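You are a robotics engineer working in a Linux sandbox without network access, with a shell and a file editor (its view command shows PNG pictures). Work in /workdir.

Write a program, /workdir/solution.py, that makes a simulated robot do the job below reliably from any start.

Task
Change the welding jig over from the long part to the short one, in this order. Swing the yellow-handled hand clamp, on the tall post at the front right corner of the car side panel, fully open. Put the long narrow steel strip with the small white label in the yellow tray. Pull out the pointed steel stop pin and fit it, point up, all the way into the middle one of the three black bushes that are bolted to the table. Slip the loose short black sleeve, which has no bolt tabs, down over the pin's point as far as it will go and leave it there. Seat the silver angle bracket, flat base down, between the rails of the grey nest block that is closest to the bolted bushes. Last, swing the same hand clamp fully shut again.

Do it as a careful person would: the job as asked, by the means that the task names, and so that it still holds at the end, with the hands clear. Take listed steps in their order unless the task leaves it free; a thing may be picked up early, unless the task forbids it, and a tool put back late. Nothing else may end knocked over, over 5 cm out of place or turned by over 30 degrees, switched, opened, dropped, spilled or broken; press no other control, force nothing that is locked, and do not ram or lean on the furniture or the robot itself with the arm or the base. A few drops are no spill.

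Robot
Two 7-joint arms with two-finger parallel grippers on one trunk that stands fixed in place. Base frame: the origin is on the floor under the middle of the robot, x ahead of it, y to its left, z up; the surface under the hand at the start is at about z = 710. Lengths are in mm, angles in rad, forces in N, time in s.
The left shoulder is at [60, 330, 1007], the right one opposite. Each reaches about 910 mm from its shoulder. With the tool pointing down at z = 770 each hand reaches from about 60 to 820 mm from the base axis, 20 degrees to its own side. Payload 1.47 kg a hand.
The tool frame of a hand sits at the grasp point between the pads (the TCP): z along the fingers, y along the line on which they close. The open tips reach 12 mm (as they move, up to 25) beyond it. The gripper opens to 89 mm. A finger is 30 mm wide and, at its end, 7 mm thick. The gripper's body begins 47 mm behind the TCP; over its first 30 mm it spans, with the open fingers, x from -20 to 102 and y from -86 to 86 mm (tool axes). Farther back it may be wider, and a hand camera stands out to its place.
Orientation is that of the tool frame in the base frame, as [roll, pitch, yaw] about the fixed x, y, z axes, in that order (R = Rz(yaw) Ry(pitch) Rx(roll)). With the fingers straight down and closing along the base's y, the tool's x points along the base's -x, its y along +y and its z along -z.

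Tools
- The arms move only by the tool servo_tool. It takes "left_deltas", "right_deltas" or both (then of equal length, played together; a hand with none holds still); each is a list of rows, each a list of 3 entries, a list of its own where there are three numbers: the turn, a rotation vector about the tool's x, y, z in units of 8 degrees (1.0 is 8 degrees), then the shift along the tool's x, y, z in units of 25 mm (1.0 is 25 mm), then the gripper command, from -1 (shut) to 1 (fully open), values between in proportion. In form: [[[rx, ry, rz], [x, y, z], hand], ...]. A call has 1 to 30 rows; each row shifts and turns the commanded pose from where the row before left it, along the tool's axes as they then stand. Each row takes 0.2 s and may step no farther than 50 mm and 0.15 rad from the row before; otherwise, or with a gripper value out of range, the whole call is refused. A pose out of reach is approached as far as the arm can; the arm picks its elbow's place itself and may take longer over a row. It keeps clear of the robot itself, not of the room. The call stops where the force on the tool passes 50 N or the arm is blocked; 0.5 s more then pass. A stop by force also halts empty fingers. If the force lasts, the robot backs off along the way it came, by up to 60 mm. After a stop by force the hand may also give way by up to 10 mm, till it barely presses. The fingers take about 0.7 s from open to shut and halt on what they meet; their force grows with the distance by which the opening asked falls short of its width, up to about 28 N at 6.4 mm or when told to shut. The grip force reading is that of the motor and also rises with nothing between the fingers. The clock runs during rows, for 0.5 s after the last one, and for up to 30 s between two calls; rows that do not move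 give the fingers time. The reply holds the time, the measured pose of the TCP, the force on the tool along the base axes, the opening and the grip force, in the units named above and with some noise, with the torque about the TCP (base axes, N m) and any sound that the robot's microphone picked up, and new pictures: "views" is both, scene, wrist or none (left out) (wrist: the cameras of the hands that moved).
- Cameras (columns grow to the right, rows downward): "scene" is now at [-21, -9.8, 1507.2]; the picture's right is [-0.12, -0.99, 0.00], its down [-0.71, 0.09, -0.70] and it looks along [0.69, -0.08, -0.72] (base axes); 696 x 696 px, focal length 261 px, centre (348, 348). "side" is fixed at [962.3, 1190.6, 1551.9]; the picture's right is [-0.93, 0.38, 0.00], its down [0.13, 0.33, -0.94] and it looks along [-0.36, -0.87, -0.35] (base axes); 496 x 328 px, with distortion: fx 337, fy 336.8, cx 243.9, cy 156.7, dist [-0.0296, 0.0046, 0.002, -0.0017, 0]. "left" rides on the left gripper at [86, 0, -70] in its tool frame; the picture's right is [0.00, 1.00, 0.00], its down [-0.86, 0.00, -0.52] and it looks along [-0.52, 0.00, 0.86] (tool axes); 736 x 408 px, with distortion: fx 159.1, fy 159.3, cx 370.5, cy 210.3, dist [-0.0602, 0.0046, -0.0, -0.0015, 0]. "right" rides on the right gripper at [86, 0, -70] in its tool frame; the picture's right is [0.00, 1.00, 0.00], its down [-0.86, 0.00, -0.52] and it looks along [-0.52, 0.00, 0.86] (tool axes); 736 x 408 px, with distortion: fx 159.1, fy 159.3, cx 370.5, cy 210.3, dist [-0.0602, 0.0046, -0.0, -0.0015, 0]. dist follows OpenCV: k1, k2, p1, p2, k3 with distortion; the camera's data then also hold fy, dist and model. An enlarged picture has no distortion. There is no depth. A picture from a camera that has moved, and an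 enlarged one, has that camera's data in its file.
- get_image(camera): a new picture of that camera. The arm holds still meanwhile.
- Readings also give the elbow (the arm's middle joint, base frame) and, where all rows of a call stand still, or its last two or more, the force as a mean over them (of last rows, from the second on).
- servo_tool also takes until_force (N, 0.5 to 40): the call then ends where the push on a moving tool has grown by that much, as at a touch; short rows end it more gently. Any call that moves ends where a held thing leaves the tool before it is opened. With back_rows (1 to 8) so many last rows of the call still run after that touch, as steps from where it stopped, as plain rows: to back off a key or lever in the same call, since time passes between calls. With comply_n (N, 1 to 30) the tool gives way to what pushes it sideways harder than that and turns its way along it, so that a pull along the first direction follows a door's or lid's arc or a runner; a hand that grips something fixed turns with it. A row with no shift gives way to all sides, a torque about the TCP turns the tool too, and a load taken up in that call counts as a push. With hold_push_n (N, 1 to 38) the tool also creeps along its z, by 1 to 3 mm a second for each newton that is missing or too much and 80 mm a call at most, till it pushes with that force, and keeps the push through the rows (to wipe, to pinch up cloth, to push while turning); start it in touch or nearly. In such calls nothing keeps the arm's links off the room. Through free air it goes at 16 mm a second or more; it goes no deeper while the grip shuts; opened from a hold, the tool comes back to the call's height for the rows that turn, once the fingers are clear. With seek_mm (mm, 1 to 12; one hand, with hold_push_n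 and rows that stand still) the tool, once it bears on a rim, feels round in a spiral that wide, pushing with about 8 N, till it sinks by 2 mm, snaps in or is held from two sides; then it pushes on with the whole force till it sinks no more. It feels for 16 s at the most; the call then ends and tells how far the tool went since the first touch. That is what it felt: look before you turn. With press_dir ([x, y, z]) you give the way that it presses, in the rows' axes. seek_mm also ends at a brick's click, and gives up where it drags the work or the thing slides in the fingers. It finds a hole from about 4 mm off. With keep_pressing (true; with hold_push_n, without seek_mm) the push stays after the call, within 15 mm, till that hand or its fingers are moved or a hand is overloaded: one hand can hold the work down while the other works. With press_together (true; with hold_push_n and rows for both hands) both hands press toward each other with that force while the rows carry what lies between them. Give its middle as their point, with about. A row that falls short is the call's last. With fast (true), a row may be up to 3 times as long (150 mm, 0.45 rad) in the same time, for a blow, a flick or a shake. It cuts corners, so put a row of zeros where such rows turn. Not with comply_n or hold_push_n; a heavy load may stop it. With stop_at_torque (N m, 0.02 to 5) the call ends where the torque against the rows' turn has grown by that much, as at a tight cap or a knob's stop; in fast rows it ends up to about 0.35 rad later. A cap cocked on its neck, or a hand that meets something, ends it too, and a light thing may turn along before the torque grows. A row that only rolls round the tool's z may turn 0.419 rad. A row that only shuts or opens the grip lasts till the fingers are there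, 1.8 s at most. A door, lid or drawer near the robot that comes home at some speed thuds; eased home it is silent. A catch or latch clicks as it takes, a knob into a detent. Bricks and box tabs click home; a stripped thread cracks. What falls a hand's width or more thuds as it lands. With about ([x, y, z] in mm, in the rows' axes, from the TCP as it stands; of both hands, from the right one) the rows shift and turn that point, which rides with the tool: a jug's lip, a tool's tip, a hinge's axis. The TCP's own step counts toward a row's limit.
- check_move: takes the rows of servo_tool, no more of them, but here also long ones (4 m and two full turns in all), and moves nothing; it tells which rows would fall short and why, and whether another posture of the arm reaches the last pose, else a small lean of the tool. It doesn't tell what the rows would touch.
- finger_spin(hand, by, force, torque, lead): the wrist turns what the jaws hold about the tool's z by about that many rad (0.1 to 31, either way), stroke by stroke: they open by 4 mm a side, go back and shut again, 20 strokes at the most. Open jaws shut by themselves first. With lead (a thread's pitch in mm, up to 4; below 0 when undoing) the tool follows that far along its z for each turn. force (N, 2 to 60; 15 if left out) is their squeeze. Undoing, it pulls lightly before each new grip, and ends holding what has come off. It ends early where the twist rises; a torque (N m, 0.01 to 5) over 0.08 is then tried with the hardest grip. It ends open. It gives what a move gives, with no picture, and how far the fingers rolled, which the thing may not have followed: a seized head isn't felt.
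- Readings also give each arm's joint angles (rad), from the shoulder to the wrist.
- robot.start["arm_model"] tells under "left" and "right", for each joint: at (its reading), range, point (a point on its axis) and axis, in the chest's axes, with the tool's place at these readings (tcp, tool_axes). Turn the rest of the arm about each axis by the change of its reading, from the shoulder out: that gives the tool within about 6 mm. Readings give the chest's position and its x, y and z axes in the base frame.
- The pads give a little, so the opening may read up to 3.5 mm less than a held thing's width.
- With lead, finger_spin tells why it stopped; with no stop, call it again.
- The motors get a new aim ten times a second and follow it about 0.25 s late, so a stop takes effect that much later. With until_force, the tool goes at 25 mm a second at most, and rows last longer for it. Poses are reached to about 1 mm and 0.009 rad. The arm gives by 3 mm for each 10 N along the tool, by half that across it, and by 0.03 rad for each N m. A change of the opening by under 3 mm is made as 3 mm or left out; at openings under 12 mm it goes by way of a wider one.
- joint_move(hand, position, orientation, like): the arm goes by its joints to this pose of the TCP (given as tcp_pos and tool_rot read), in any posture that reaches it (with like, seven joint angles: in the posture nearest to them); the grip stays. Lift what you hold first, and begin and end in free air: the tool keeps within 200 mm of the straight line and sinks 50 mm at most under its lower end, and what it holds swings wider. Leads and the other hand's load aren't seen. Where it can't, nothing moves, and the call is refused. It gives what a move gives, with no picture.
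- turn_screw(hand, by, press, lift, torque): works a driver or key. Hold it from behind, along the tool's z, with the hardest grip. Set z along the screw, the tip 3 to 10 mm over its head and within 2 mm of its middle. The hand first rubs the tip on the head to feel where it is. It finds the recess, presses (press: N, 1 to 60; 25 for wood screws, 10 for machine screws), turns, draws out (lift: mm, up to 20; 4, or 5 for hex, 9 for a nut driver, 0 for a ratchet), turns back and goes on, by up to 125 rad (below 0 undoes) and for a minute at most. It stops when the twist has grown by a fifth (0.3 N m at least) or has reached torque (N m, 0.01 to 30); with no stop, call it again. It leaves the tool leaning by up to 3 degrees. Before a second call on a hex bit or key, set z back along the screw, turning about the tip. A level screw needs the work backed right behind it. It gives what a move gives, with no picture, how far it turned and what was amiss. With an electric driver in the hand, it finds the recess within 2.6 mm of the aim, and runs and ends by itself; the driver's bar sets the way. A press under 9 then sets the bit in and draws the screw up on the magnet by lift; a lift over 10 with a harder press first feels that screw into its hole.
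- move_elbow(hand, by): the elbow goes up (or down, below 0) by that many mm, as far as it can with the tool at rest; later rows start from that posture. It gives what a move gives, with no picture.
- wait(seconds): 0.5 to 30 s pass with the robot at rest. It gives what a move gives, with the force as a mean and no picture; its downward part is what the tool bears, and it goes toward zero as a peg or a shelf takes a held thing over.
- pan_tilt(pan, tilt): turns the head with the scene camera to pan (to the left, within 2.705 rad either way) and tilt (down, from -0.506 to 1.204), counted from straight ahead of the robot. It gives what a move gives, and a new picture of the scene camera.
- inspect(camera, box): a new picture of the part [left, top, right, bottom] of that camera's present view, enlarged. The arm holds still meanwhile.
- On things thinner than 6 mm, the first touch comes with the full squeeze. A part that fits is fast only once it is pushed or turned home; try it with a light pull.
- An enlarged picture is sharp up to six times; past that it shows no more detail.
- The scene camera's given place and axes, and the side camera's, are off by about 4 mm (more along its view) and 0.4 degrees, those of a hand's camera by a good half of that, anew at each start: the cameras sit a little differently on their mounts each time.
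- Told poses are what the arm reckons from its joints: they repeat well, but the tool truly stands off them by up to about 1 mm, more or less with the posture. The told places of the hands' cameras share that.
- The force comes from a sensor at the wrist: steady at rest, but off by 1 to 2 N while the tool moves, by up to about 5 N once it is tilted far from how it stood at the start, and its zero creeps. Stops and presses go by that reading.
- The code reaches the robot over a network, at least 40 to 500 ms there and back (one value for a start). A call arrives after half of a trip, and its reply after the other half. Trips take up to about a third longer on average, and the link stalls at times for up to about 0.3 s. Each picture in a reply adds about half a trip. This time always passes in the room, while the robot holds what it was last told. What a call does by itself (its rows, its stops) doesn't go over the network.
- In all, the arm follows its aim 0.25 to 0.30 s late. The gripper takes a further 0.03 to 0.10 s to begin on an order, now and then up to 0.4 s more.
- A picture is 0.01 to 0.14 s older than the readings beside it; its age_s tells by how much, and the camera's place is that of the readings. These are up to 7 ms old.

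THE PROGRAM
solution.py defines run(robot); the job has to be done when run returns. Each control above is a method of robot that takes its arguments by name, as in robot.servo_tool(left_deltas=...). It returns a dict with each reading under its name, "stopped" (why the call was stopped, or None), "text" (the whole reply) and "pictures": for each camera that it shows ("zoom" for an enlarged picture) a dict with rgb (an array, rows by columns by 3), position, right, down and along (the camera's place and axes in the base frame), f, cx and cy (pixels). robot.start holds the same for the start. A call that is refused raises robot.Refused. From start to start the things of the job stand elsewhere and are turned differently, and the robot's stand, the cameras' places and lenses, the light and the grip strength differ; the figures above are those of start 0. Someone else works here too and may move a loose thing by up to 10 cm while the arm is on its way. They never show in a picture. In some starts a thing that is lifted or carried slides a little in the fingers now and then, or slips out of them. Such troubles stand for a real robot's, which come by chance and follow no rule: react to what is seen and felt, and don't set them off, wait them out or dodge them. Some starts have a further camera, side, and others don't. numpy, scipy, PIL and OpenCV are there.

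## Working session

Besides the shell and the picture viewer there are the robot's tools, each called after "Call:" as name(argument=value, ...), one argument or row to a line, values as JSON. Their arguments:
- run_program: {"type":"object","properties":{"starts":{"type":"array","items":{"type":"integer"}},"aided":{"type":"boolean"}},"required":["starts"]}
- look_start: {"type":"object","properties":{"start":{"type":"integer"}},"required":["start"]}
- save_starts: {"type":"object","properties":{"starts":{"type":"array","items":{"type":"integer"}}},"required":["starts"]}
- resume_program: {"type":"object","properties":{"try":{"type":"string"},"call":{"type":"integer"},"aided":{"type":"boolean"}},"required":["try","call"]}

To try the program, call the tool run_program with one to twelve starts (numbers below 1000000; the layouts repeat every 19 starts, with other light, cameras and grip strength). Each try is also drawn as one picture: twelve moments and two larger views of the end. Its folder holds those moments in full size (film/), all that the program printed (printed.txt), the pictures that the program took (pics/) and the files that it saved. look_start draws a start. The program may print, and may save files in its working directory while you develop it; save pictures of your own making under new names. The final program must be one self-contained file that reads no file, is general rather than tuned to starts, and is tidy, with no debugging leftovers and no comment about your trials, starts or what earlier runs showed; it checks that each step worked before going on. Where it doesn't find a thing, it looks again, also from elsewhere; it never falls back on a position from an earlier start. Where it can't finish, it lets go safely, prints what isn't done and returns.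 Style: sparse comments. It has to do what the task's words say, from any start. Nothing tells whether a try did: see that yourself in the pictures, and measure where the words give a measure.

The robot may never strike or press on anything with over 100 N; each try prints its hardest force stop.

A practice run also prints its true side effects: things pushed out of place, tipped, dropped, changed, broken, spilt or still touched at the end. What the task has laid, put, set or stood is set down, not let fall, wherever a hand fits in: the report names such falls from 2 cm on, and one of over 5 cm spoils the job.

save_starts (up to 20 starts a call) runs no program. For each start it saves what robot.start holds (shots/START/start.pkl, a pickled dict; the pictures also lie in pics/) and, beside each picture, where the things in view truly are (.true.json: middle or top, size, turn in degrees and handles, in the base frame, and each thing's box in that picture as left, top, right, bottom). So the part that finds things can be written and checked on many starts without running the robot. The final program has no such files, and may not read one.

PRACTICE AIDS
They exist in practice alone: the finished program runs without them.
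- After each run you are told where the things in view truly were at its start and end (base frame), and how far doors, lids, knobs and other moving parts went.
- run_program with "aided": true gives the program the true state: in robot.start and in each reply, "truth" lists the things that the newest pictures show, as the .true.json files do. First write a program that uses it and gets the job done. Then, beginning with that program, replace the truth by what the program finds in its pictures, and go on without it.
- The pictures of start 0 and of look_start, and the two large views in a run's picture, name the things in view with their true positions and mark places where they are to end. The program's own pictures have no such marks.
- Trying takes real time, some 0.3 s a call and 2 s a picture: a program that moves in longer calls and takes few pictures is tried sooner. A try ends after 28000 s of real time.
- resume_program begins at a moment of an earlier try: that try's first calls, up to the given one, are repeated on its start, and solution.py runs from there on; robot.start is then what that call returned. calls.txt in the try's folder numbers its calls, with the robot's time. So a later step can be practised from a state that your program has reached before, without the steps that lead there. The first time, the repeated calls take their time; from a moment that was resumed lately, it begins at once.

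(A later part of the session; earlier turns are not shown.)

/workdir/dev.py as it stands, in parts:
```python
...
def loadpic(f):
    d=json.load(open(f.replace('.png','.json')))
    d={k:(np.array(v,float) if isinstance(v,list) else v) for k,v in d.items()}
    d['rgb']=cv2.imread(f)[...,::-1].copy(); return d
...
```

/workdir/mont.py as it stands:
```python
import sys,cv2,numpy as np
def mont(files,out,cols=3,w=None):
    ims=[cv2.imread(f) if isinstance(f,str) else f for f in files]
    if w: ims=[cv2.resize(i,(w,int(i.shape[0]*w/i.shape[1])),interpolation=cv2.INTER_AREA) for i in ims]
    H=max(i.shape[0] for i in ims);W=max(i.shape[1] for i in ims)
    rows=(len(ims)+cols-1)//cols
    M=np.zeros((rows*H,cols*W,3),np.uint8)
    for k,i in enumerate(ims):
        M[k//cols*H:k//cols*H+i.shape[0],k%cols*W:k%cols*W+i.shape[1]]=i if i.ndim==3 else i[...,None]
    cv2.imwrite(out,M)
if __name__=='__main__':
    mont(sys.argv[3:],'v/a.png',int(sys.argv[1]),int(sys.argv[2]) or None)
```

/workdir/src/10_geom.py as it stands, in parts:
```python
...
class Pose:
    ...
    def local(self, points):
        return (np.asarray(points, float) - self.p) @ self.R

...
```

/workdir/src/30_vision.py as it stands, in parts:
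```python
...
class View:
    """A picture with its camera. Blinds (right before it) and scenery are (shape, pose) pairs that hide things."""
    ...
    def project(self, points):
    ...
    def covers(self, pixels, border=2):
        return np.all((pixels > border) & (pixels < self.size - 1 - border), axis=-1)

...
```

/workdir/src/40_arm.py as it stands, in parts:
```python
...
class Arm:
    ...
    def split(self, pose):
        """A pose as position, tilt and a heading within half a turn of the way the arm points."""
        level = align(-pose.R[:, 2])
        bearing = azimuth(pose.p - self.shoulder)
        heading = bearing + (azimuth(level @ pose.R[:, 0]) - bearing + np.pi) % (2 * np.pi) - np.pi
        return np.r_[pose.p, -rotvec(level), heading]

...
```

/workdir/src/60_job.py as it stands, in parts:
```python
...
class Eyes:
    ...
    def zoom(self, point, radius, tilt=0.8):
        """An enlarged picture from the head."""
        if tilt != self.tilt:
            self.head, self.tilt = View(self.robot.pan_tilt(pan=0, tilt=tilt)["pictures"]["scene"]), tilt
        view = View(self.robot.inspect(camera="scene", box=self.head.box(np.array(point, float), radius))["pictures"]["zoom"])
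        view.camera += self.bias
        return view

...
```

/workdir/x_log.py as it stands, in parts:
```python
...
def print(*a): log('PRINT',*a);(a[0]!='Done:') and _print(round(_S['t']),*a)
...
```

View /workdir/v/a.png

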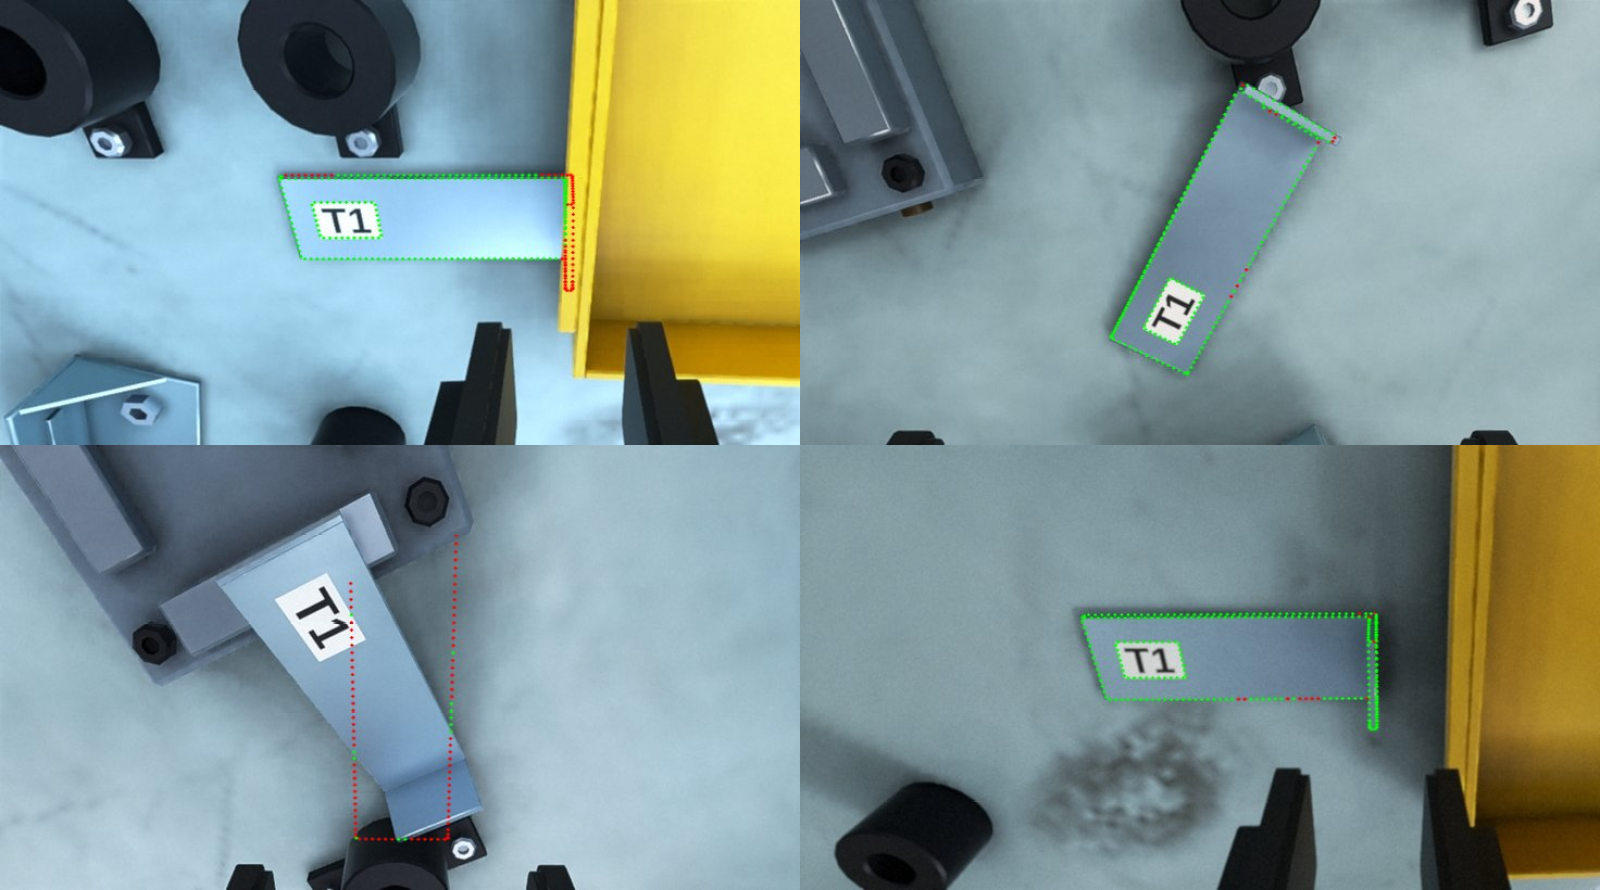

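```bash
cd /workdir && grep -h -A2 "grip .* 0 -> \(3[5-9]\|4[0-9]\)\." runs/01[689]_*/log.txt | grep "grip\|feel 20\|STOP" | cut -c1-130 | head -90
```

```text
 223.5 #108 grip left 0 -> 40.0 p [484.3  65.9 742.1] f [0.  0.4 0.3] q [-0.1  0.6  0.6  2.1 -0.6  0.6  0.5]
 226.4 #110 feel 20 False left [0.8 0.4 0.3] f [-0.1 -0.2 -2.2] tq [0.3 0.  0. ]
 202.1 #103 grip left 0 -> 41.6 p [363.3 173.8 743.2] f [0.  0.1 0.5] q [ 0.1  0.1  0.3  2.7 -0.1  0.3  0.1]
 204.6 #105 feel 20 False left [ 0.9 -0.   0.2] f [ 0.1  0.  -2. ] tq [0.1 0.2 0. ]
 197.4 #99 grip left 0 -> 42.9 p [359.1 129.8 741.7] f [0.2 0.1 0. ] q [ 0.1  0.2  0.4  2.6 -0.2  0.3  0.2]
 199.8 #101 feel 20 False left [-0.5 -0.1 -0.1] f [ 0.1 -0.2 -2.4] tq [0.2 0.  0. ]
 211.3 #103 grip left 0 -> 42.8 p [352.   32.5 743.2] f [ 0.  -0.3  0.4] q [-0.   0.4  0.7  2.4 -0.6  0.5  0.4]
 213.9 #105 feel 20 False left [-0.  -0.4  0.1] f [-0.1  0.  -2.1] tq [ 0.  -0.3 -0.2]
 274.4 #132 grip left 0 -> 42.1 p [408.2  -0.9 742.6] f [-0.1  0.   0.3] q [ 0.   0.6  0.7  2.2 -0.7  0.6  0.4]
 277.3 #134 feel 20 False left [-0.1 -0.3  0.5] f [-0.5 -0.3 -2.1] tq [ 0.5 -0.7 -0.1]
 204.1 #99 grip left 0 -> 42.8 p [368.5  82.8 743.2] f [0.1 0.1 0.7] q [ 0.3  0.3  0.3  2.5 -0.2  0.4  0.3]
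 206.7 #101 feel 20 False left [ 0.4 -0.4 -0.4] f [ 0.1 -0.1 -1.8] tq [0.2 0.2 0. ]
 195.9 #90 grip left 0 -> 42.8 p [373.3  50.  742.3] f [0.2 0.2 0.5] q [ 0.2  0.4  0.5  2.4 -0.4  0.5  0.2]
 198.3 #91 feel 20 False left [-0.2 -0.2 -0.2] f [ 0.2  0.1 -2.3] tq [-0.1  0.4 -0.1]
 185.0 #81 grip left 0 -> 41.2 p [397.3  38.1 743.5] f [0. 0. 0.] q [ 0.1  0.4  0.6  2.3 -0.5  0.5  0. ]
 187.4 #82 feel 20 False left [ 0.  -0.1 -0.1] f [ 0.2 -0.1 -2.3] tq [0.  0.2 0. ]
 242.2 #94 grip left 0 -> 42.5 p [427.6  83.1 743.3] f [-0.3 -0.2  0.4] q [-0.2  0.5  0.7  2.3 -0.6  0.6  0.5]
 244.6 #95    STOP servo_tool stopped in row 5 (left hand): the held thing left the tool; the commanded pose is now the measured o
 244.6 #95 feel 20 True left [ 0.4 -0.2  0.8] f [-0.4  0.4  0.1] tq [-0.7 -0.5 -0.1]
 276.5 #107 grip left 0 -> 40.0 p [428.3  85.5 742.2] f [-0.3  0.5  0. ] q [-0.2  0.5  0.7  2.3 -0.7  0.5  0.5]
 278.5 #108    STOP servo_tool stopped in row 5 (left hand): the held thing left the tool; the commanded pose is now the measured 
 278.5 #108 feel 20 True left [0.  0.6 6. ] f [-0.4  0.   0. ] tq [ 0.  -0.5 -0.1]
 313.5 #120 grip left 0 -> 40.0 p [428.6  86.  743.2] f [-0.3 -0.2  0.3] q [-0.2  0.5  0.8  2.3 -0.7  0.6  0.5]
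 316.0 #121 feel 20 False left [ 0.9 -0.4  0.5] f [-0.4 -0.1 -2.3] tq [ 0.1 -0.5 -0.1]
 179.7 #83 grip left 0 -> 42.0 p [387.6 126.8 742. ] f [0.1 0.  0.3] q [ 0.2  0.2  0.3  2.6 -0.2  0.4  0.2]
 181.9 #84 feel 20 False left [-0.7 -0.4  0.4] f [ 0.1  0.  -2. ] tq [ 0.1  0.  -0.1]
 201.9 #83 grip left 0 -> 41.5 p [385.8 127.7 741.5] f [-0.7  0.4  0.1] q [ 0.4  0.2  0.2  2.6 -0.1  0.4  0.1]
 204.4 #84 feel 20 False left [-0.5 -0.3  0.7] f [-0.3  0.2 -2.1] tq [-0.3 -0.4  0. ]
 181.6 #88 grip left 0 -> 42.9 p [451.   46.1 742.8] f [0.5 0.6 0.3] q [ 0.6  0.4  0.1  2.2 -0.1  0.5  0.1]
 183.8 #89 feel 20 False left [-0.4 -0.7 -0.4] f [ 0.9  0.6 -1.6] tq [-0.9  1.3 -0.2]
 194.4 #85 grip left 0 -> 42.8 p [445.6  58.1 744.1] f [ 0.1 -0.3  0.4] q [ 0.1  0.5  0.5  2.2 -0.4  0.6  0.4]
 196.9 #86 feel 20 False left [ 0.2 -0.2 -0.6] f [ 0.  -0.2 -2.1] tq [ 0.4 -0.1 -0.1]
 188.4 #83 grip left 0 -> 42.8 p [379.6 109.2 742.4] f [ 0.   0.  -0.3] q [ 0.3  0.2  0.3  2.5 -0.2  0.4 -0. ]
 190.8 #84    STOP servo_tool stopped in row 5 (left hand): the held thing left the tool; the commanded pose is now the measured o
 190.8 #84 feel 20 True left [-0.9  0.5 -0.2] f [-0.1  0.  -0.3] tq [ 0.1 -0.1  0.2]
 221.1 #98 grip left 0 -> 42.8 p [378.4 112.5 743.1] f [0.  0.1 0. ] q [ 0.3  0.2  0.3  2.6 -0.2  0.4 -0. ]
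 223.5 #99 feel 20 False left [ 0.8 -0.2 -0.4] f [ 0.2  0.1 -2.4] tq [-0.1  0.4  0.3]
 223.8 #95 grip left 0 -> 42.0 p [351.7 101.9 741.9] f [0.4 0.1 0. ] q [ 0.1  0.2  0.5  2.6 -0.3  0.4  0.4]
 226.2 #96 feel 20 False left [ 0.6  0.3 -0.1] f [ 0.1  0.2 -2.4] tq [-0.4  0.   0. ]
 173.1 #89 grip left 0 -> 42.8 p [397.5  67.5 741.8] f [0.4 0.  0.2] q [ 0.1  0.4  0.5  2.4 -0.4  0.5  0.4]
 175.1 #90 feel 20 False left [ 0.6  0.2 -0. ] f [ 0.5 -0.4 -2.2] tq [ 0.6  0.8 -0.1]
 238.8 #115 grip left 0 -> 42.9 p [368.9 153.1 743.7] f [-0.6  0.2  0.1] q [-0.3  0.2  0.8  2.6 -0.4  0.4  0.3]
 241.1 #116 feel 20 False left [ 0.2 -0.9 -0.1] f [-0.1  0.3 -2.3] tq [-0.3 -0.3 -0.1]
 183.3 #88 grip left 0 -> 41.2 p [396.2  38.4 742.9] f [-0.1 -0.2 -0.1] q [ 0.1  0.4  0.6  2.3 -0.5  0.5  0. ]
 185.4 #89 feel 20 False left [ 0.3 -0.4  0.9] f [-0.2  0.  -2.5] tq [ 0.  -0.3 -0.1]
 211.8 #94 grip left 0 -> 42.9 p [366.6 -20.3 746.1] f [0.1 0.  0.4] q [ 0.2  0.5  0.6  2.2 -0.5  0.6  0.2]
 214.1 #95 feel 20 False left [ 0.1 -0.3 -0.1] f [ 0.  -0.2 -1.9] tq [ 0.1 -0.1  0. ]
 240.3 #113 grip left 0 -> 42.0 p [541.3  99.2 811.5] f [ 0.1 -2.2  0.4] q [ 0.   0.5  0.5  1.9 -0.2  0.8  0.4]
 242.6 #114 feel 20 False left [-0.2 -0.4  0.3] f [ 0.1 -0.1 -2. ] tq [ 0.1 -0.1  0. ]
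 181.4 #82 grip left 0 -> 42.8 p [416.  -90.7 742.4] f [-0.1 -0.1  0. ] q [ 0.2  0.8  0.7  1.9 -0.7  0.8  0.3]
 183.5 #83 feel 20 False left [ 0.7 -0.4 -0. ] f [ 0.   0.  -2.5] tq [0.  0.  0.1]
 218.4 #96 grip left 0 -> 42.5 p [429.2 150.3 742. ] f [-0.8  0.1  0. ] q [ 0.2  0.3  0.2  2.5 -0.2  0.3  0.6]
 220.8 #97 feel 20 False left [ 0.6 -1.1 -0.3] f [-0.9  0.1 -2.4] tq [-0.1 -1.4 -0.1]
 176.9 #84 grip left 0 -> 42.8 p [378.4 108.6 742.6] f [ 0.3 -0.1 -0.3] q [ 0.3  0.2  0.3  2.6 -0.2  0.4 -0.1]
 179.1 #85    STOP servo_tool stopped in row 5 (left hand): the held thing left the tool; the commanded pose is now the measured o
 179.1 #85 feel 20 True left [-0.3  0.3 -0.8] f [ 0.3 -0.1 -0.4] tq [0.1 0.5 0.2]
 203.5 #97 grip left 0 -> 42.8 p [369.2 105.7 743.1] f [0.1 0.  0. ] q [ 0.3  0.2  0.3  2.6 -0.2  0.4 -0. ]
 205.7 #98 feel 20 False left [-0.3  0.4 -0.6] f [ 0.   0.  -2.6] tq [0.  0.1 0.2]
```

```bash
cd /workdir && sed -n '/DROPPED pin/,/FAILED fit/p' runs/023_start3/log.txt | cut -c1-200 | head -24; echo; sed -n '/DROPPED bracket/,$p' runs/023_start12/log.txt | cut -c1-200 | head -30; echo;  sed -n '/DROPPED bracket/,$p' runs/023_start0/log.txt | cut -c1-200 | head -50; ls runs/023_start3/*spot_pin*.jpg | head -8
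```

```text
 318.1 #88 DROPPED pin [ 495.5 -154.6  829.1]
 318.1 #88 carry TROUBLE induced drop pin
 318.1 #88 lower TROUBLE induced drop pin
 319.1 #89 grip right 22 -> 21.8 p [ 495.5 -154.6  829.1] f [-0.1  0.1  0.1] q [-1.8 -0.4  2.2  2.2  0.4  0.8 -0.2]
 320.4 #90 PRINT Trouble: induced drop pin
 326.6 #95 spot pin 3 False None  
 339.4 #108 spot pin 12 False None  
 376.3 #110 spot pin 1 False None  012_spot_pin
 382.6 #113 spot pin 1 False None  013_spot_pin
 397.7 #117 spot pin 1 False None  014_spot_pin
 405.8 #119 spot pin 1 False None  015_spot_pin
 417.8 #122 spot pin 1 False None  016_spot_pin
 423.2 #124 spot pin 1 False None  017_spot_pin
 438.7 #127 spot pin 1 False None  018_spot_pin
 447.6 #130 spot pin 1 False None  019_spot_pin
 447.6 #130 approach TROUBLE the pin is not to be seen
 447.6 #130 PRINT Trouble: the pin is not to be seen
 459.5 #136 spot pin 3 False None  
 471.1 #149 spot pin 12 False None  
 507.9 #151 spot pin 1 False None  020_spot_pin
 513.0 #153 spot pin 1 False None  021_spot_pin
 526.8 #156 spot pin 1 False None  022_spot_pin
 533.4 #158 spot pin 1 False None  023_spot_pin
 545.6 #161 spot pin 1 False None  024_spot_pin

 584.8 #209 DROPPED bracket [593.1 322.5 808.3]
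 584.8 #209 carry TROUBLE induced drop bracket
 584.8 #209 lower TROUBLE induced drop bracket
 586.0 #210 grip left 22 -> 22.0 p [593.1 322.5 808.3] f [ 0.2 -0.7  0.3] q [ 0.9  0.8 -1.1  1.9  0.8  1.   0.6]
 587.4 #211 PRINT Trouble: induced drop bracket
 591.9 #216 spot bracket 3 True [565.4 308.8 735.3] tilt 88.3 yaw 85.5 err [0.4 0.2 0.7] tilt 90 yaw 86.0 
 591.9 #216 plan bracket None
 591.9 #216 plan bracket (15.5, 'left', 'w', 80, 'lean', 58, 'head', -4, '->', 30, -135)
 630.9 #219 sight bracket False [0.14, 0.23, 0.19] d [0. 0. 0.] [565.4 308.8 735.3] tilt 88.3 yaw 85.5 err [53.4 74.2  0.7] tilt 90 yaw 86.0 035_bracket
 630.9 #220 spot bracket 1 True [648.7 334.9 746. ] tilt 5.1 yaw 85.4 err [155.7 100.2  28.9] tilt 90 yaw 86.0 036_spot_bracket
 630.9 #220 plan bracket (3.2, 'left', 'w', 2.9, 'lean', 5, 'head', 85, '->', 0, 90)
 645.2 #222 sight bracket False [0.24, 0.28] d [0. 0. 0.] [648.7 334.9 746. ] tilt 5.1 yaw 85.4 err [155.7 100.2  28.9] tilt 90 yaw 86.0 037_bracket
 645.2 #223 spot bracket 1 False None  038_spot_bracket
 656.7 #227 spot bracket 3 True [512.1 235.6 734.7] tilt 88.2 yaw 84.7 err [0.1 1.3 0.1] tilt 90 yaw 86.0 
 656.7 #227 plan bracket None
 656.7 #227 plan bracket (16.6, 'left', 'w', 80, 'lean', 58, 'head', -5, '->', 30, -135)
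 695.1 #229 travel TROUBLE the left hand did not get there (out of reach)
 695.1 #229 approach TROUBLE the left hand did not get there (out of reach)
 695.1 #229 PRINT Trouble: the left hand did not get there (out of reach)
 695.1 #229 plan bracket None
 695.1 #229 plan bracket (16.6, 'left', 'w', 80, 'lean', 58, 'head', -5, '->', 30, -135)
 697.6 #231 travel TROUBLE the left hand did not get there (out of reach)
 697.6 #231 approach TROUBLE the left hand did not get there (out of reach)
 697.6 #231 PRINT Trouble: the left hand did not get there (out of reach)
 697.6 #231 plan bracket None
 697.6 #231 plan bracket (16.6, 'left', 'w', 80, 'lean', 58, 'head', -5, '->', 30, -135)
 700.1 #233 travel TROUBLE the left hand did not get there (out of reach)
 700.1 #233 approach TROUBLE the left hand did not get there (out of reach)
 700.1 #233 PRINT Trouble: the left hand did not get there (out of reach)
 700.1 #233 plan bracket None

 337.7 #140 DROPPED bracket [526.1 340.6 809.6]
 337.7 #140 carry TROUBLE induced drop bracket
 337.7 #140 lower TROUBLE induced drop bracket
 339.2 #141 grip left 22 -> 22.0 p [526.1 340.6 809.6] f [-0.4 -0.1 -0.2] q [-0.   0.2 -0.   2.3  0.   0.7 -1.6]
 340.7 #142 PRINT Trouble: induced drop bracket
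 348.9 #147 spot bracket 3 True [469.6 334.4 735.1] tilt 88.0 yaw 75.0 err [-1.8  0.1  0.7] tilt 90 yaw 76.0 
 348.9 #147 plan bracket None
 348.9 #147 plan bracket (18.3, 'left', 'w', 80, 'lean', 58, 'head', -14, '->', 30, -135)
 388.9 #149 sight bracket True [0.78, 0.84, 0.77] d [ 1.2 -1.  -0.3] [470.7 333.5 734.8] tilt 89.9 yaw 75.5 err [-0.7 -1.  -0.3] tilt 90 yaw 76.0 025_bracket
 395.0 #152 feel 5 False left [-0.7  0.3 -0.8] f [0.  0.7 0.2] tq [-0.5  0.2 -0.9]
 396.5 #153 feel 5 False left [-0.3 -0.3 -0.9] f [0.1 0.8 0.3] tq [-0.6  0.4 -1.1]
 398.4 #154 grip left 0 -> 80.0 p [446.6 340.1 734.1] f [0.1 1.3 2.9] q [ 0.8 -1.9 -2.4  2.7 -2.9  0.5  0.5]
 398.4 #155 sight bracket True [0.71, 0.76, 0.72] d [ 0.4  0.3 -0.1] [471.1 333.8 734.7] tilt 90.1 yaw 75.5 err [-0.3 -0.7 -0.4] tilt 90 yaw 76.0 026_bracket
 401.7 #156 feel 20 False left [ 0.   0.3 -0.3] f [ 0.   0.8 -1.4] tq [-0.6  0.3 -1. ]
 407.6 #158 in hand bracket [0.72, 0.83, 0.83] d [-0.   0.1 -0.5] [ 0.  -1.3 -0. ] err [-0.8  0.   1.3] tilt 0 yaw -45.0
 409.7 #160 in hand bracket [0.83, 0.84, 0.83] d [-0.  0.  0.] [-0.1  0.   0. ] err [-0.4  0.1  0.6] tilt 1 yaw -45.0
 413.3 #162 settle [ 0.2 -0.7 -0.2] [-0.1  0.1  0.1]
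 415.9 #163 feel 8 True left [ -0.6   0.1 -34. ] f [-0.2  0.7  0. ] tq [-0.8 -0.6 -0.5]
 417.2 #164 grip left 89 -> 88.7 p [431.  -18.6 735.6] f [-0.3  0.8 -0.1] q [ 3.  -1.5 -1.7  1.9 -1.8  1.9 -0.6]
 421.2 #167 release TROUBLE the left hand did not get there (out of reach)
 423.4 #169 recover TROUBLE the left hand did not get there (out of reach)
 423.4 #169 PRINT Trouble: the left hand did not get there (out of reach)
 434.4 #175 spot bracket 3 True [428.4 -20.  710.2] tilt 1.0 yaw -44.8 err [-2.7  0.9  0.2] tilt 0 yaw -45.0 
 434.4 #175 plan bracket (1.8, 'left', 'w', 2.9, 'lean', 1, 'head', -45, '->', 0, 90)
 472.4 #177 sight bracket True [0.75, 0.71] d [ 1.9 -0.3 -0.1] [430.3 -20.3 710.1] tilt 0.2 yaw -45.0 err [-0.6  0.7  0.1] tilt 0 yaw -45.0 027_bracket
 477.1 #179 feel 5 False left [-0.8  0.3  0.5] f [-0.4 -0.2 -0.2] tq [ 0.1 -0.7  0.1]
 478.6 #180 feel 5 False left [-1.  -0.2  0.2] f [-0.4  0.2 -0.2] tq [-0.4 -0.9  0. ]
 480.1 #181 grip left 0 -> 2.9 p [447.5  -3.8 749.4] f [-0.1 -0.1 -0.1] q [ 2.7 -1.7 -1.5  2.  -1.6  1.6  0.7]
 480.1 #182 sight bracket True [0.78, 0.79] d [ 0.4  0.2 -0. ] [430.7 -20.1 710.1] tilt 0.1 yaw -44.7 err [-0.2 -0.   0.1] tilt 0 yaw -45.0 028_bracket
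 483.3 #183 feel 20 False left [-0.5  0.3 -0.1] f [-0.3  0.  -1.8] tq [ 0.1 -0.7  0. ]
 488.4 #185 in hand bracket [0.77, 0.76, 0.7] d [ 0.2  0.1 -0.3] [ 0.  0. -0.] err [-0.5 -0.1  0.3] tilt 0 yaw 90.0
 488.4 #185 sight nest True [0.75] d [-0.1  1.1  0.3] [549.2 340.3 740.2] tilt 0.1 yaw -90.2 err [-0.8  0.3  0.2] 029_nest
 490.8 #187 in hand bracket [0.78, 0.76, 0.74] d [ 0.2 -0.1 -0.3] [ 0.   0.1 -0. ] err [-1.4  0.3  0.7] tilt 0 yaw 90.0
 490.8 #187 sight nest True [0.73] d [-0.   0.1 -0.1] [549.2 340.5 740.2] tilt 0.0 yaw -90.0 err [-0.8  0.5  0.2] 030_nest
 494.4 #189 settle [0.3 0.  0.1] [ 0.1  0.1 -0.2]
 497.1 #190 feel 8 True left [ -0.6   1.  -33.7] f [-0.1 -0.1 -0.1] tq [ 0.2 -0.5  0. ]
 498.6 #191 grip left 25 -> 24.9 p [525.9 339.6 779.3] f [-0.3 -0.1 -0.2] q [ 1.8 -1.7 -1.5  2.1 -1.6  1.7  2.4]
 501.9 #194 sight bracket True [0.86] d [-0.  -0.2 -0.4] [549.3 339.6 740.3] tilt 0.1 yaw 90.5 err [-0.9 -0.4  0.3] tilt 0 yaw 90.0 031_bracket
 501.9 #194 PRINT Done: seat the bracket in the nest
runs/023_start3/012_spot_pin.jpg
runs/023_start3/013_spot_pin.jpg
runs/023_start3/014_spot_pin.jpg
runs/023_start3/015_spot_pin.jpg
runs/023_start3/016_spot_pin.jpg
runs/023_start3/017_spot_pin.jpg
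runs/023_start3/018_spot_pin.jpg
runs/023_start3/019_spot_pin.jpg
```

```bash
cd /workdir && ls runs/023_start3/pics/*zoom.png | sed -n '24,30p' | tr '\n' ' '; python3 - <<'E'
from devv import *
fs=sorted(glob.glob('runs/023_start3/pics/*zoom.png'));keep=[]
for f in fs:
    v=View(loadpic(f));n=int(f.split('/')[-1][:3])
    px=v.project(np.array([625.,-140,722]))
    if v.covers(px,10) and v.camera.local(np.array([625.,-140,722]))[2]>50: keep.append((f,px,v.camera.p))
for k in keep[:26]: print(*k)
E
```

```text
runs/023_start3/pics/078_zoom.png runs/023_start3/pics/079_zoom.png runs/023_start3/pics/082_zoom.png runs/023_start3/pics/085_zoom.png runs/023_start3/pics/086_zoom.png runs/023_start3/pics/087_zoom.png runs/023_start3/pics/091_zoom.png runs/023_start3/pics/002_zoom.png [233.4 373.9] [ 301.2  691.  1077.3]
runs/023_start3/pics/005_zoom.png [413.1 283.1] [ 300.4 -689.8 1077.4]
runs/023_start3/pics/008_zoom.png [116.  190.1] [ -20.5   -0.1 1507. ]
runs/023_start3/pics/009_zoom.png [635.6 184. ] [ -20.5   -0.1 1507. ]
runs/023_start3/pics/032_zoom.png [116.  190.1] [ -20.5   -0.1 1507. ]
runs/023_start3/pics/033_zoom.png [635.6 184. ] [ -20.5   -0.1 1507. ]
runs/023_start3/pics/049_zoom.png [116.  190.1] [ -20.5   -0.1 1507. ]
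runs/023_start3/pics/050_zoom.png [635.6 184. ] [ -20.5   -0.1 1507. ]
runs/023_start3/pics/069_zoom.png [116.  190.1] [ -20.5   -0.1 1507. ]
runs/023_start3/pics/070_zoom.png [635.6 184. ] [ -20.5   -0.1 1507. ]
runs/023_start3/pics/077_zoom.png [116.  190.1] [ -20.5   -0.1 1507. ]
runs/023_start3/pics/078_zoom.png [635.6 184. ] [ -20.5   -0.1 1507. ]
runs/023_start3/pics/085_zoom.png [116.  190.1] [ -20.5   -0.1 1507. ]
runs/023_start3/pics/086_zoom.png [635.6 184. ] [ -20.5   -0.1 1507. ]
runs/023_start3/pics/108_zoom.png [116.  190.1] [ -20.5   -0.1 1507. ]
runs/023_start3/pics/109_zoom.png [635.6 184. ] [ -20.5   -0.1 1507. ]
runs/023_start3/pics/119_zoom.png [136.2 253.1] [ -28.6   -0.1 1495.3]
runs/023_start3/pics/120_zoom.png [564.4 249.5] [ -28.6   -0.1 1495.3]
runs/023_start3/pics/140_zoom.png [127.6 103.5] [ 571.5 -353.4  964.4]
runs/023_start3/pics/142_zoom.png [446.1 117.7] [565.  -88.3 964.1]
runs/023_start3/pics/153_zoom.png [116.  189.8] [ -20.5   -0.1 1507. ]
runs/023_start3/pics/154_zoom.png [635.6 183.8] [ -20.5   -0.1 1507. ]
runs/023_start3/pics/164_zoom.png [136.1 251.5] [ -28.5   -0.1 1495.5]
runs/023_start3/pics/165_zoom.png [564.3 247.8] [ -28.5   -0.1 1495.5]
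runs/023_start3/pics/182_zoom.png [127.6 103.5] [ 572.  -352.6  963.4]
runs/023_start3/pics/185_zoom.png [446.1 118.8] [563.9 -88.5 964.4]
```

```bash
cd /workdir && python3 mont.py 3 600 runs/023_start3/pics/{108,119,142}_zoom.png; tail -1 mont.py | cut -c1-200
```

```text
    mont(sys.argv[3:],'v/a.png',int(sys.argv[1]),int(sys.argv[2]) or None)
```

View /workdir/v/a.png

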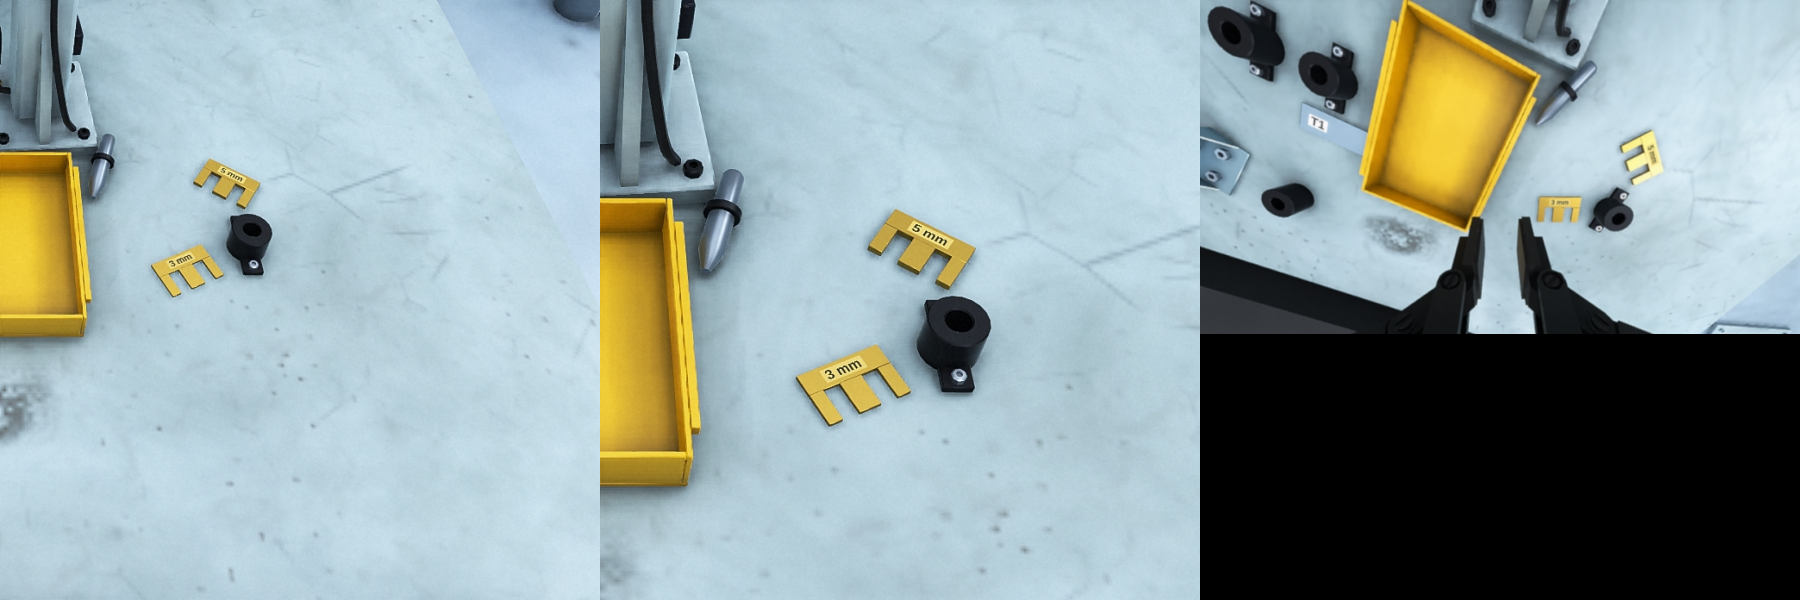

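```bash
cd /workdir && ls runs/023_start3/film runs/023_start0/film; sed -n '1,/Done: put/p' runs/023_start0/log.txt | cut -c1-180 | grep -v calib; cat runs/023_start3/printed.txt | head -5; sed -n '18,34p' runs/023_start3/calls.txt | tr '\n' ';'
```

```text
runs/023_start0/film:
00_0s.png
01_50s.png
02_69s.png
03_117s.png
04_139s.png
05_172s.png
06_218s.png
07_257s.png
08_305s.png
09_339s.png
10_433s.png
11_507s.png

runs/023_start3/film:
00_0s.png
01_53s.png
02_113s.png
03_177s.png
04_316s.png
05_418s.png
06_508s.png
07_598s.png
08_716s.png
09_849s.png
10_1001s.png
11_1211s.png
  10.6 #9 spot tray 3 True [ 321.6 -146.6  709.9] tilt 0.2 yaw -69.4 err [-2.4 -3.5  0.7] tilt 0 yaw -69.0 
  10.6 #9 spot pin 3 True [ 528.5 -285.2  708.9] tilt 0.6 yaw -0.8 err [-1.5 -4.7 -1.1] tilt 0 yaw -90.0 
  10.6 #9 spot sleeve 3 True [407.   31.8 708.9] tilt 0.5 yaw -0.0 err [-1.1 -3.2 -1.1] tilt 0 yaw -128.0 
  10.6 #9 spot strip 3 True [554.6 317.8 749. ] tilt 8.3 yaw -89.4 err [-0.6 -3.5  0.8] tilt 10 yaw -90.0 
  10.6 #9 spot bracket 3 True [406.7 259.4 710. ] tilt 1.2 yaw 115.6 err [-0.8 -2.6 -0. ] tilt 0 yaw 117.0 
  10.6 #9 plan strip (2.2, 'left', 'w', 2.8, 'lean', 8, 'head', 1, '->', 0, -69)
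  51.7 #12 sight nest True [0.8] d [ 0.5  3.1 -0.8] [549.3 339.2 739.9] tilt 0.1 yaw -90.1 err [-0.7 -0.8 -0.1] 001_nest
  51.7 #13 sight strip True [0.86] d [-1.3 -0.4 -0.3] [553.9 320.6 748.7] tilt 9.3 yaw -90.0 err [-1.2 -0.5  0.5] tilt 10 yaw -90.0 002_strip
  56.7 #15 feel 5 False left [-0.2 -0.  -0.3] f [0.3 0.  0.1] tq [ 0.   0.4 -0.1]
  58.2 #16 feel 5 False left [-0.6 -0.3 -0.5] f [ 0.4 -0.1 -0.1] tq [ 0.1  0.6 -0.1]
  59.7 #17 grip left 0 -> 2.9 p [554.5 278.  787.8] f [0.5 0.  0.1] q [-0.3  0.4  0.4  2.1  0.   0.6  0. ]
  59.7 #18 sight strip True [0.95] d [ 0.2  0.1 -0.3] [554.1 320.7 748.4] tilt 9.3 yaw -90.1 err [-1.  -0.4  0.2] tilt 10 yaw -90.0 003_strip
  62.7 #19 feel 20 False left [-0.3  0.3  0.3] f [ 0.3 -0.1 -1. ] tq [-0.1  0.5 -0.2]
  69.1 #22 DROPPED strip [319.5 -92.9 802.4]
  69.1 #22 carry TROUBLE induced drop strip
  69.1 #22 lower TROUBLE induced drop strip
  70.4 #23 grip left 22 -> 22.0 p [319.5 -93.  802.4] f [ 0.2  0.1 -0.1] q [ 0.3  0.4  0.7  2.1 -0.4  0.7  0.3]
  71.8 #24 PRINT Trouble: induced drop strip
  78.2 #28 spot strip 3 True [381.9  -5.2 709.5] tilt 0.2 yaw 157.1 err [-1.2 -0.2 -0.5] tilt 0 yaw 157.0 
  78.2 #28 plan strip (2.8, 'left', 'w', 2.8, 'lean', 0, 'head', -113, '->', 0, -69)
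 118.2 #31 sight strip True [0.88] d [-1.   0.3  0.5] [380.9  -4.9 710.1] tilt 0.0 yaw 156.9 err [-2.1  0.1  0. ] tilt 0 yaw 157.0 004_strip
 122.5 #33 feel 5 False left [0.3 0.6 0.6] f [0.4 0.1 0. ] tq [-0.3  0.5  0. ]
 124.0 #34 feel 5 False left [-0.5  0.3  0.5] f [0.3 0.1 0.2] tq [-0.2  0.4  0. ]
 125.5 #35 grip left 0 -> 2.9 p [336.6  13.9 740.6] f [0.4 0.1 0.3] q [ 0.4  0.3  0.4  2.4 -0.3  0.4 -0.9]
 125.5 #36 sight strip True [0.97] d [ 0.8  0.4 -0.1] [381.6  -4.6 710. ] tilt 0.1 yaw 156.7 err [-1.4  0.4 -0.1] tilt 0 yaw 157.0 005_strip
 128.6 #37 feel 20 False left [-0.7  0.1  0.7] f [ 0.2  0.  -0.9] tq [ 0.1  0.7 -0.1]
 131.5 #39 in hand strip [0.82, 0.82, 0.78] d [ 0.5 -0.  -0.1] [-0.  0.  0.] err [-0.6  0.5  0.1] tilt 1 yaw -160.0
 131.5 #39 sight tray False [0.15] d [0. 0. 0.] [ 322.1 -143.4  709.9] tilt 0.2 yaw -69.4 err [ 0.1 87.6  0.7] tilt 0 yaw -68.0 006_tray
 131.5 #40 spot tray 1 True [ 321.1 -231.1  708.4] tilt 0.8 yaw -67.6 err [-1.  -0.4 -0.9] tilt 0 yaw -68.0 007_spot_tray
 131.5 #40 plan strip (1.6, 'left', 'w', 2.8, 'lean', 0, 'head', -70, '->', 1, -98)
 139.3 #42 in hand strip [0.85, 0.84, 0.82] d [ 0.2  0.  -0.2] [ 0.  -0.4  0. ] err [-0.   0.6 -0.1] tilt 1 yaw 173.0
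 139.3 #42 sight tray True [0.81] d [0.7 1.3 1.2] [ 321.8 -229.8  709.6] tilt 0.1 yaw -67.8 err [-0.2  1.2  0.4] tilt 0 yaw -68.0 008_tray
 141.5 #44 in hand strip [0.92, 0.89, 0.91] d [-0.2 -0.1  0. ] [-0.1  0.3  0. ] err [-0.4  0.3 -0.3] tilt 1 yaw 172.0
 141.5 #44 sight tray True [0.79] d [-0.1 -0.1  0. ] [ 321.7 -229.9  709.6] tilt 0.0 yaw -67.8 err [-0.3  1.1  0.4] tilt 0 yaw -68.0 009_tray
 143.6 #45 settle [0.2 0.1 0.9] [-0.2 -0.1  0.1]
 148.1 #46 feel 8 True left [ -0.7   1.1 -33.7] f [ 0.2 -0.2  0. ] tq [-0.1  0.5 -0.1]
 148.1 #47 in hand strip [0.97, 0.93, 0.92] d [ 0.4  0.1 -0.1] [ 0. -0.  0.] err [-0.8  0.5 -0.1] tilt 0 yaw 172.0
 148.1 #47 sight tray True [0.78] d [ 0.2 -0.3  0.1] [ 321.8 -230.2  709.8] tilt 0.1 yaw -67.9 err [-0.1  0.8  0.5] tilt 0 yaw -68.0 010_tray
 150.2 #48 grip left 25 -> 24.9 p [ 273.2 -223.7  744.2] f [0.3 0.  0.1] q [ 0.8  0.8  0.4  1.7 -0.4  0.8 -0.2]
 154.8 #52 sight strip True [0.84] d [-0.1  0.8 -0.4] [ 322.2 -230.6  713.6] tilt 0.1 yaw 172.2 err [-0.8  1.3 -0.5] tilt 0 yaw 172.0 011_strip
 154.8 #52 PRINT Done: put the strip in the tray
65 Trouble: induced drop strip
116 Trouble: the fingers missed the strip
171 Trouble: the fingers missed the strip
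215 Trouble: there is no room to take the strip
257 Trouble: there is no room to take the strip
18 55.8 s inspect;19 58.1 s servo_tool;20 60.1 s servo_tool;21 61.2 s servo_tool;22 62.8 s servo_tool;23 63.8 s servo_tool;24 65.0 s servo_tool;25 70.9 s servo_tool;26 71.9 s servo_tool;27 72.1 s inspect;28 72.3 s inspect;29 72.4 s inspect;30 107.1 s servo_tool;31 108.2 s servo_tool;32 108.3 s inspect;33 109.7 s servo_tool;34 111.7 s servo_tool;
```

```bash
cd /workdir && ls runs/023_start3/pics/*zoom.png | sed -n '1,14p' | xargs -n1 basename | tr '\n' ' '; python3 mont.py 4 450 runs/023_start3/pics/{009,033,050}_zoom.png runs/023_start3/004_strip.jpg runs/023_start0/pics/{008,009}_zoom.png
```

```text
002_zoom.png 005_zoom.png 007_zoom.png 008_zoom.png 009_zoom.png 010_zoom.png 014_zoom.png 015_zoom.png 021_zoom.png 032_zoom.png 033_zoom.png 034_zoom.png 038_zoom.png 049_zoom.png 
```

View /workdir/v/a.png

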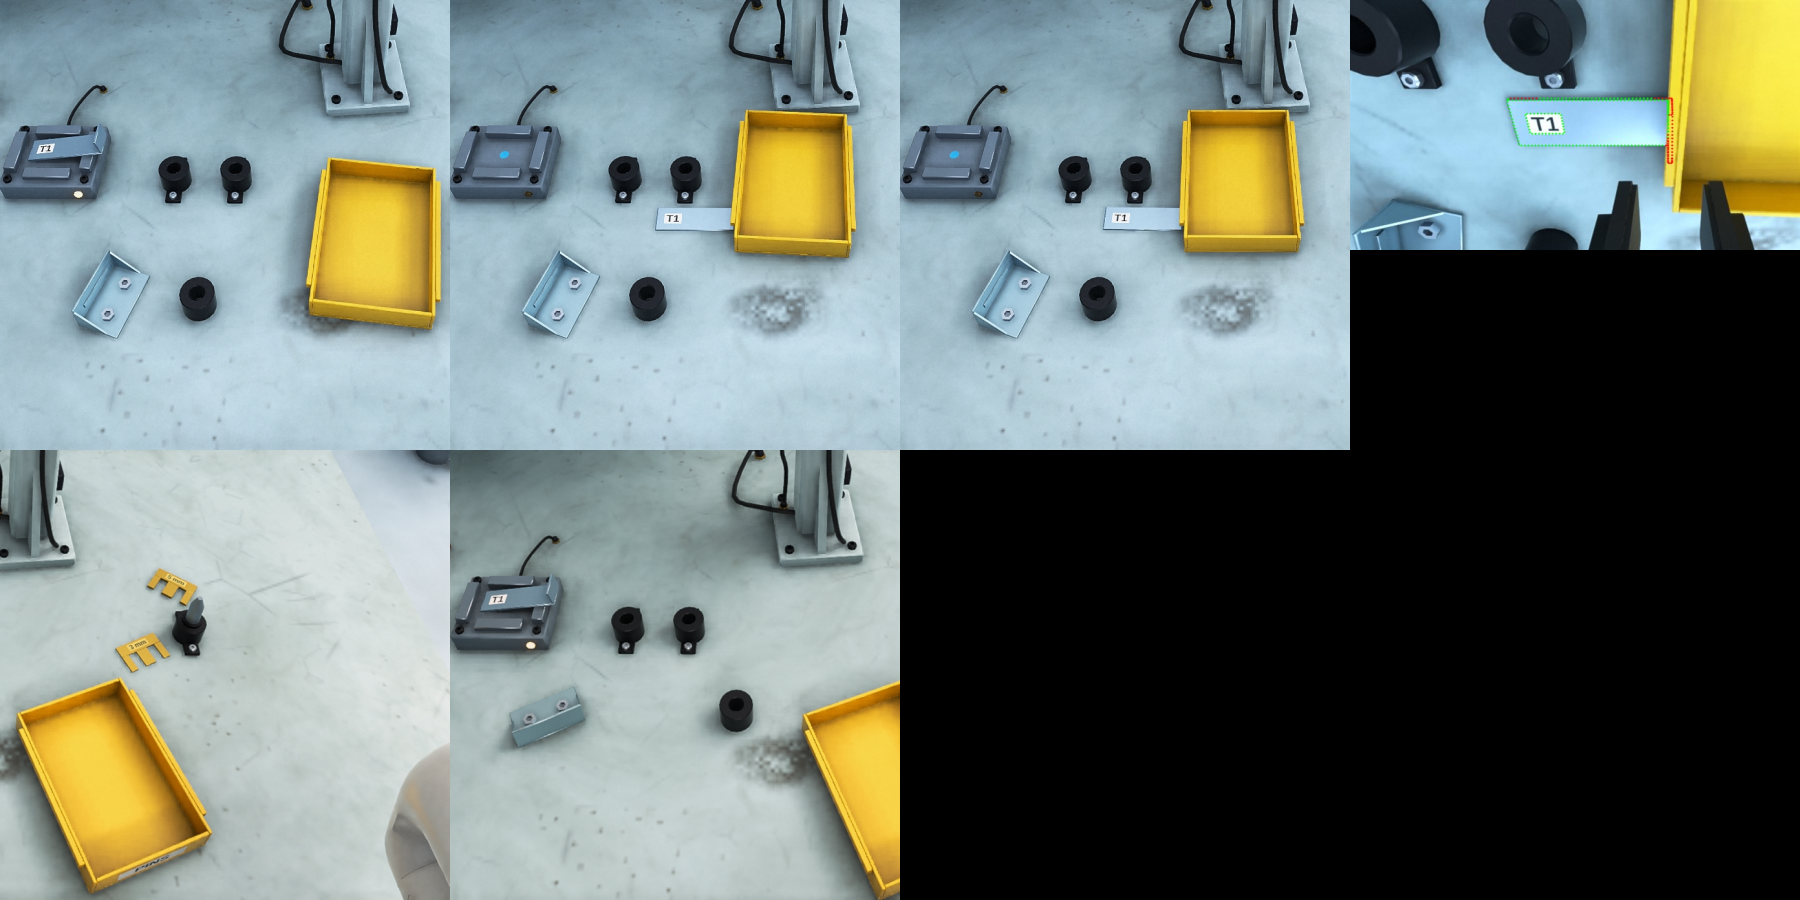

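```bash
cd /workdir && ls runs/023_start0/pics/*zoom.png | sed -n '1,14p' | xargs -n1 basename | tr '\n' ' '; sed -n '19,32p' runs/023_start0/calls.txt | tr '\n' ';'; python3 mont.py 3 600 runs/023_start0/film/{02_69s,03_117s,04_139s}.png $(ls runs/023_start0/pics/*zoom.png | sed -n '10,11p;13p')
```

```text
002_zoom.png 005_zoom.png 007_zoom.png 008_zoom.png 009_zoom.png 010_zoom.png 014_zoom.png 015_zoom.png 021_zoom.png 032_zoom.png 033_zoom.png 034_zoom.png 038_zoom.png 044_zoom.png 19 62.7 s servo_tool;20 65.6 s servo_tool;21 67.0 s servo_tool;22 69.1 s servo_tool;23 70.4 s servo_tool;24 71.8 s servo_tool;25 78.2 s servo_tool;26 78.5 s inspect;27 79.0 s inspect;28 79.5 s inspect;29 116.7 s servo_tool;30 118.2 s servo_tool;31 118.7 s inspect;32 120.2 s servo_tool;
```

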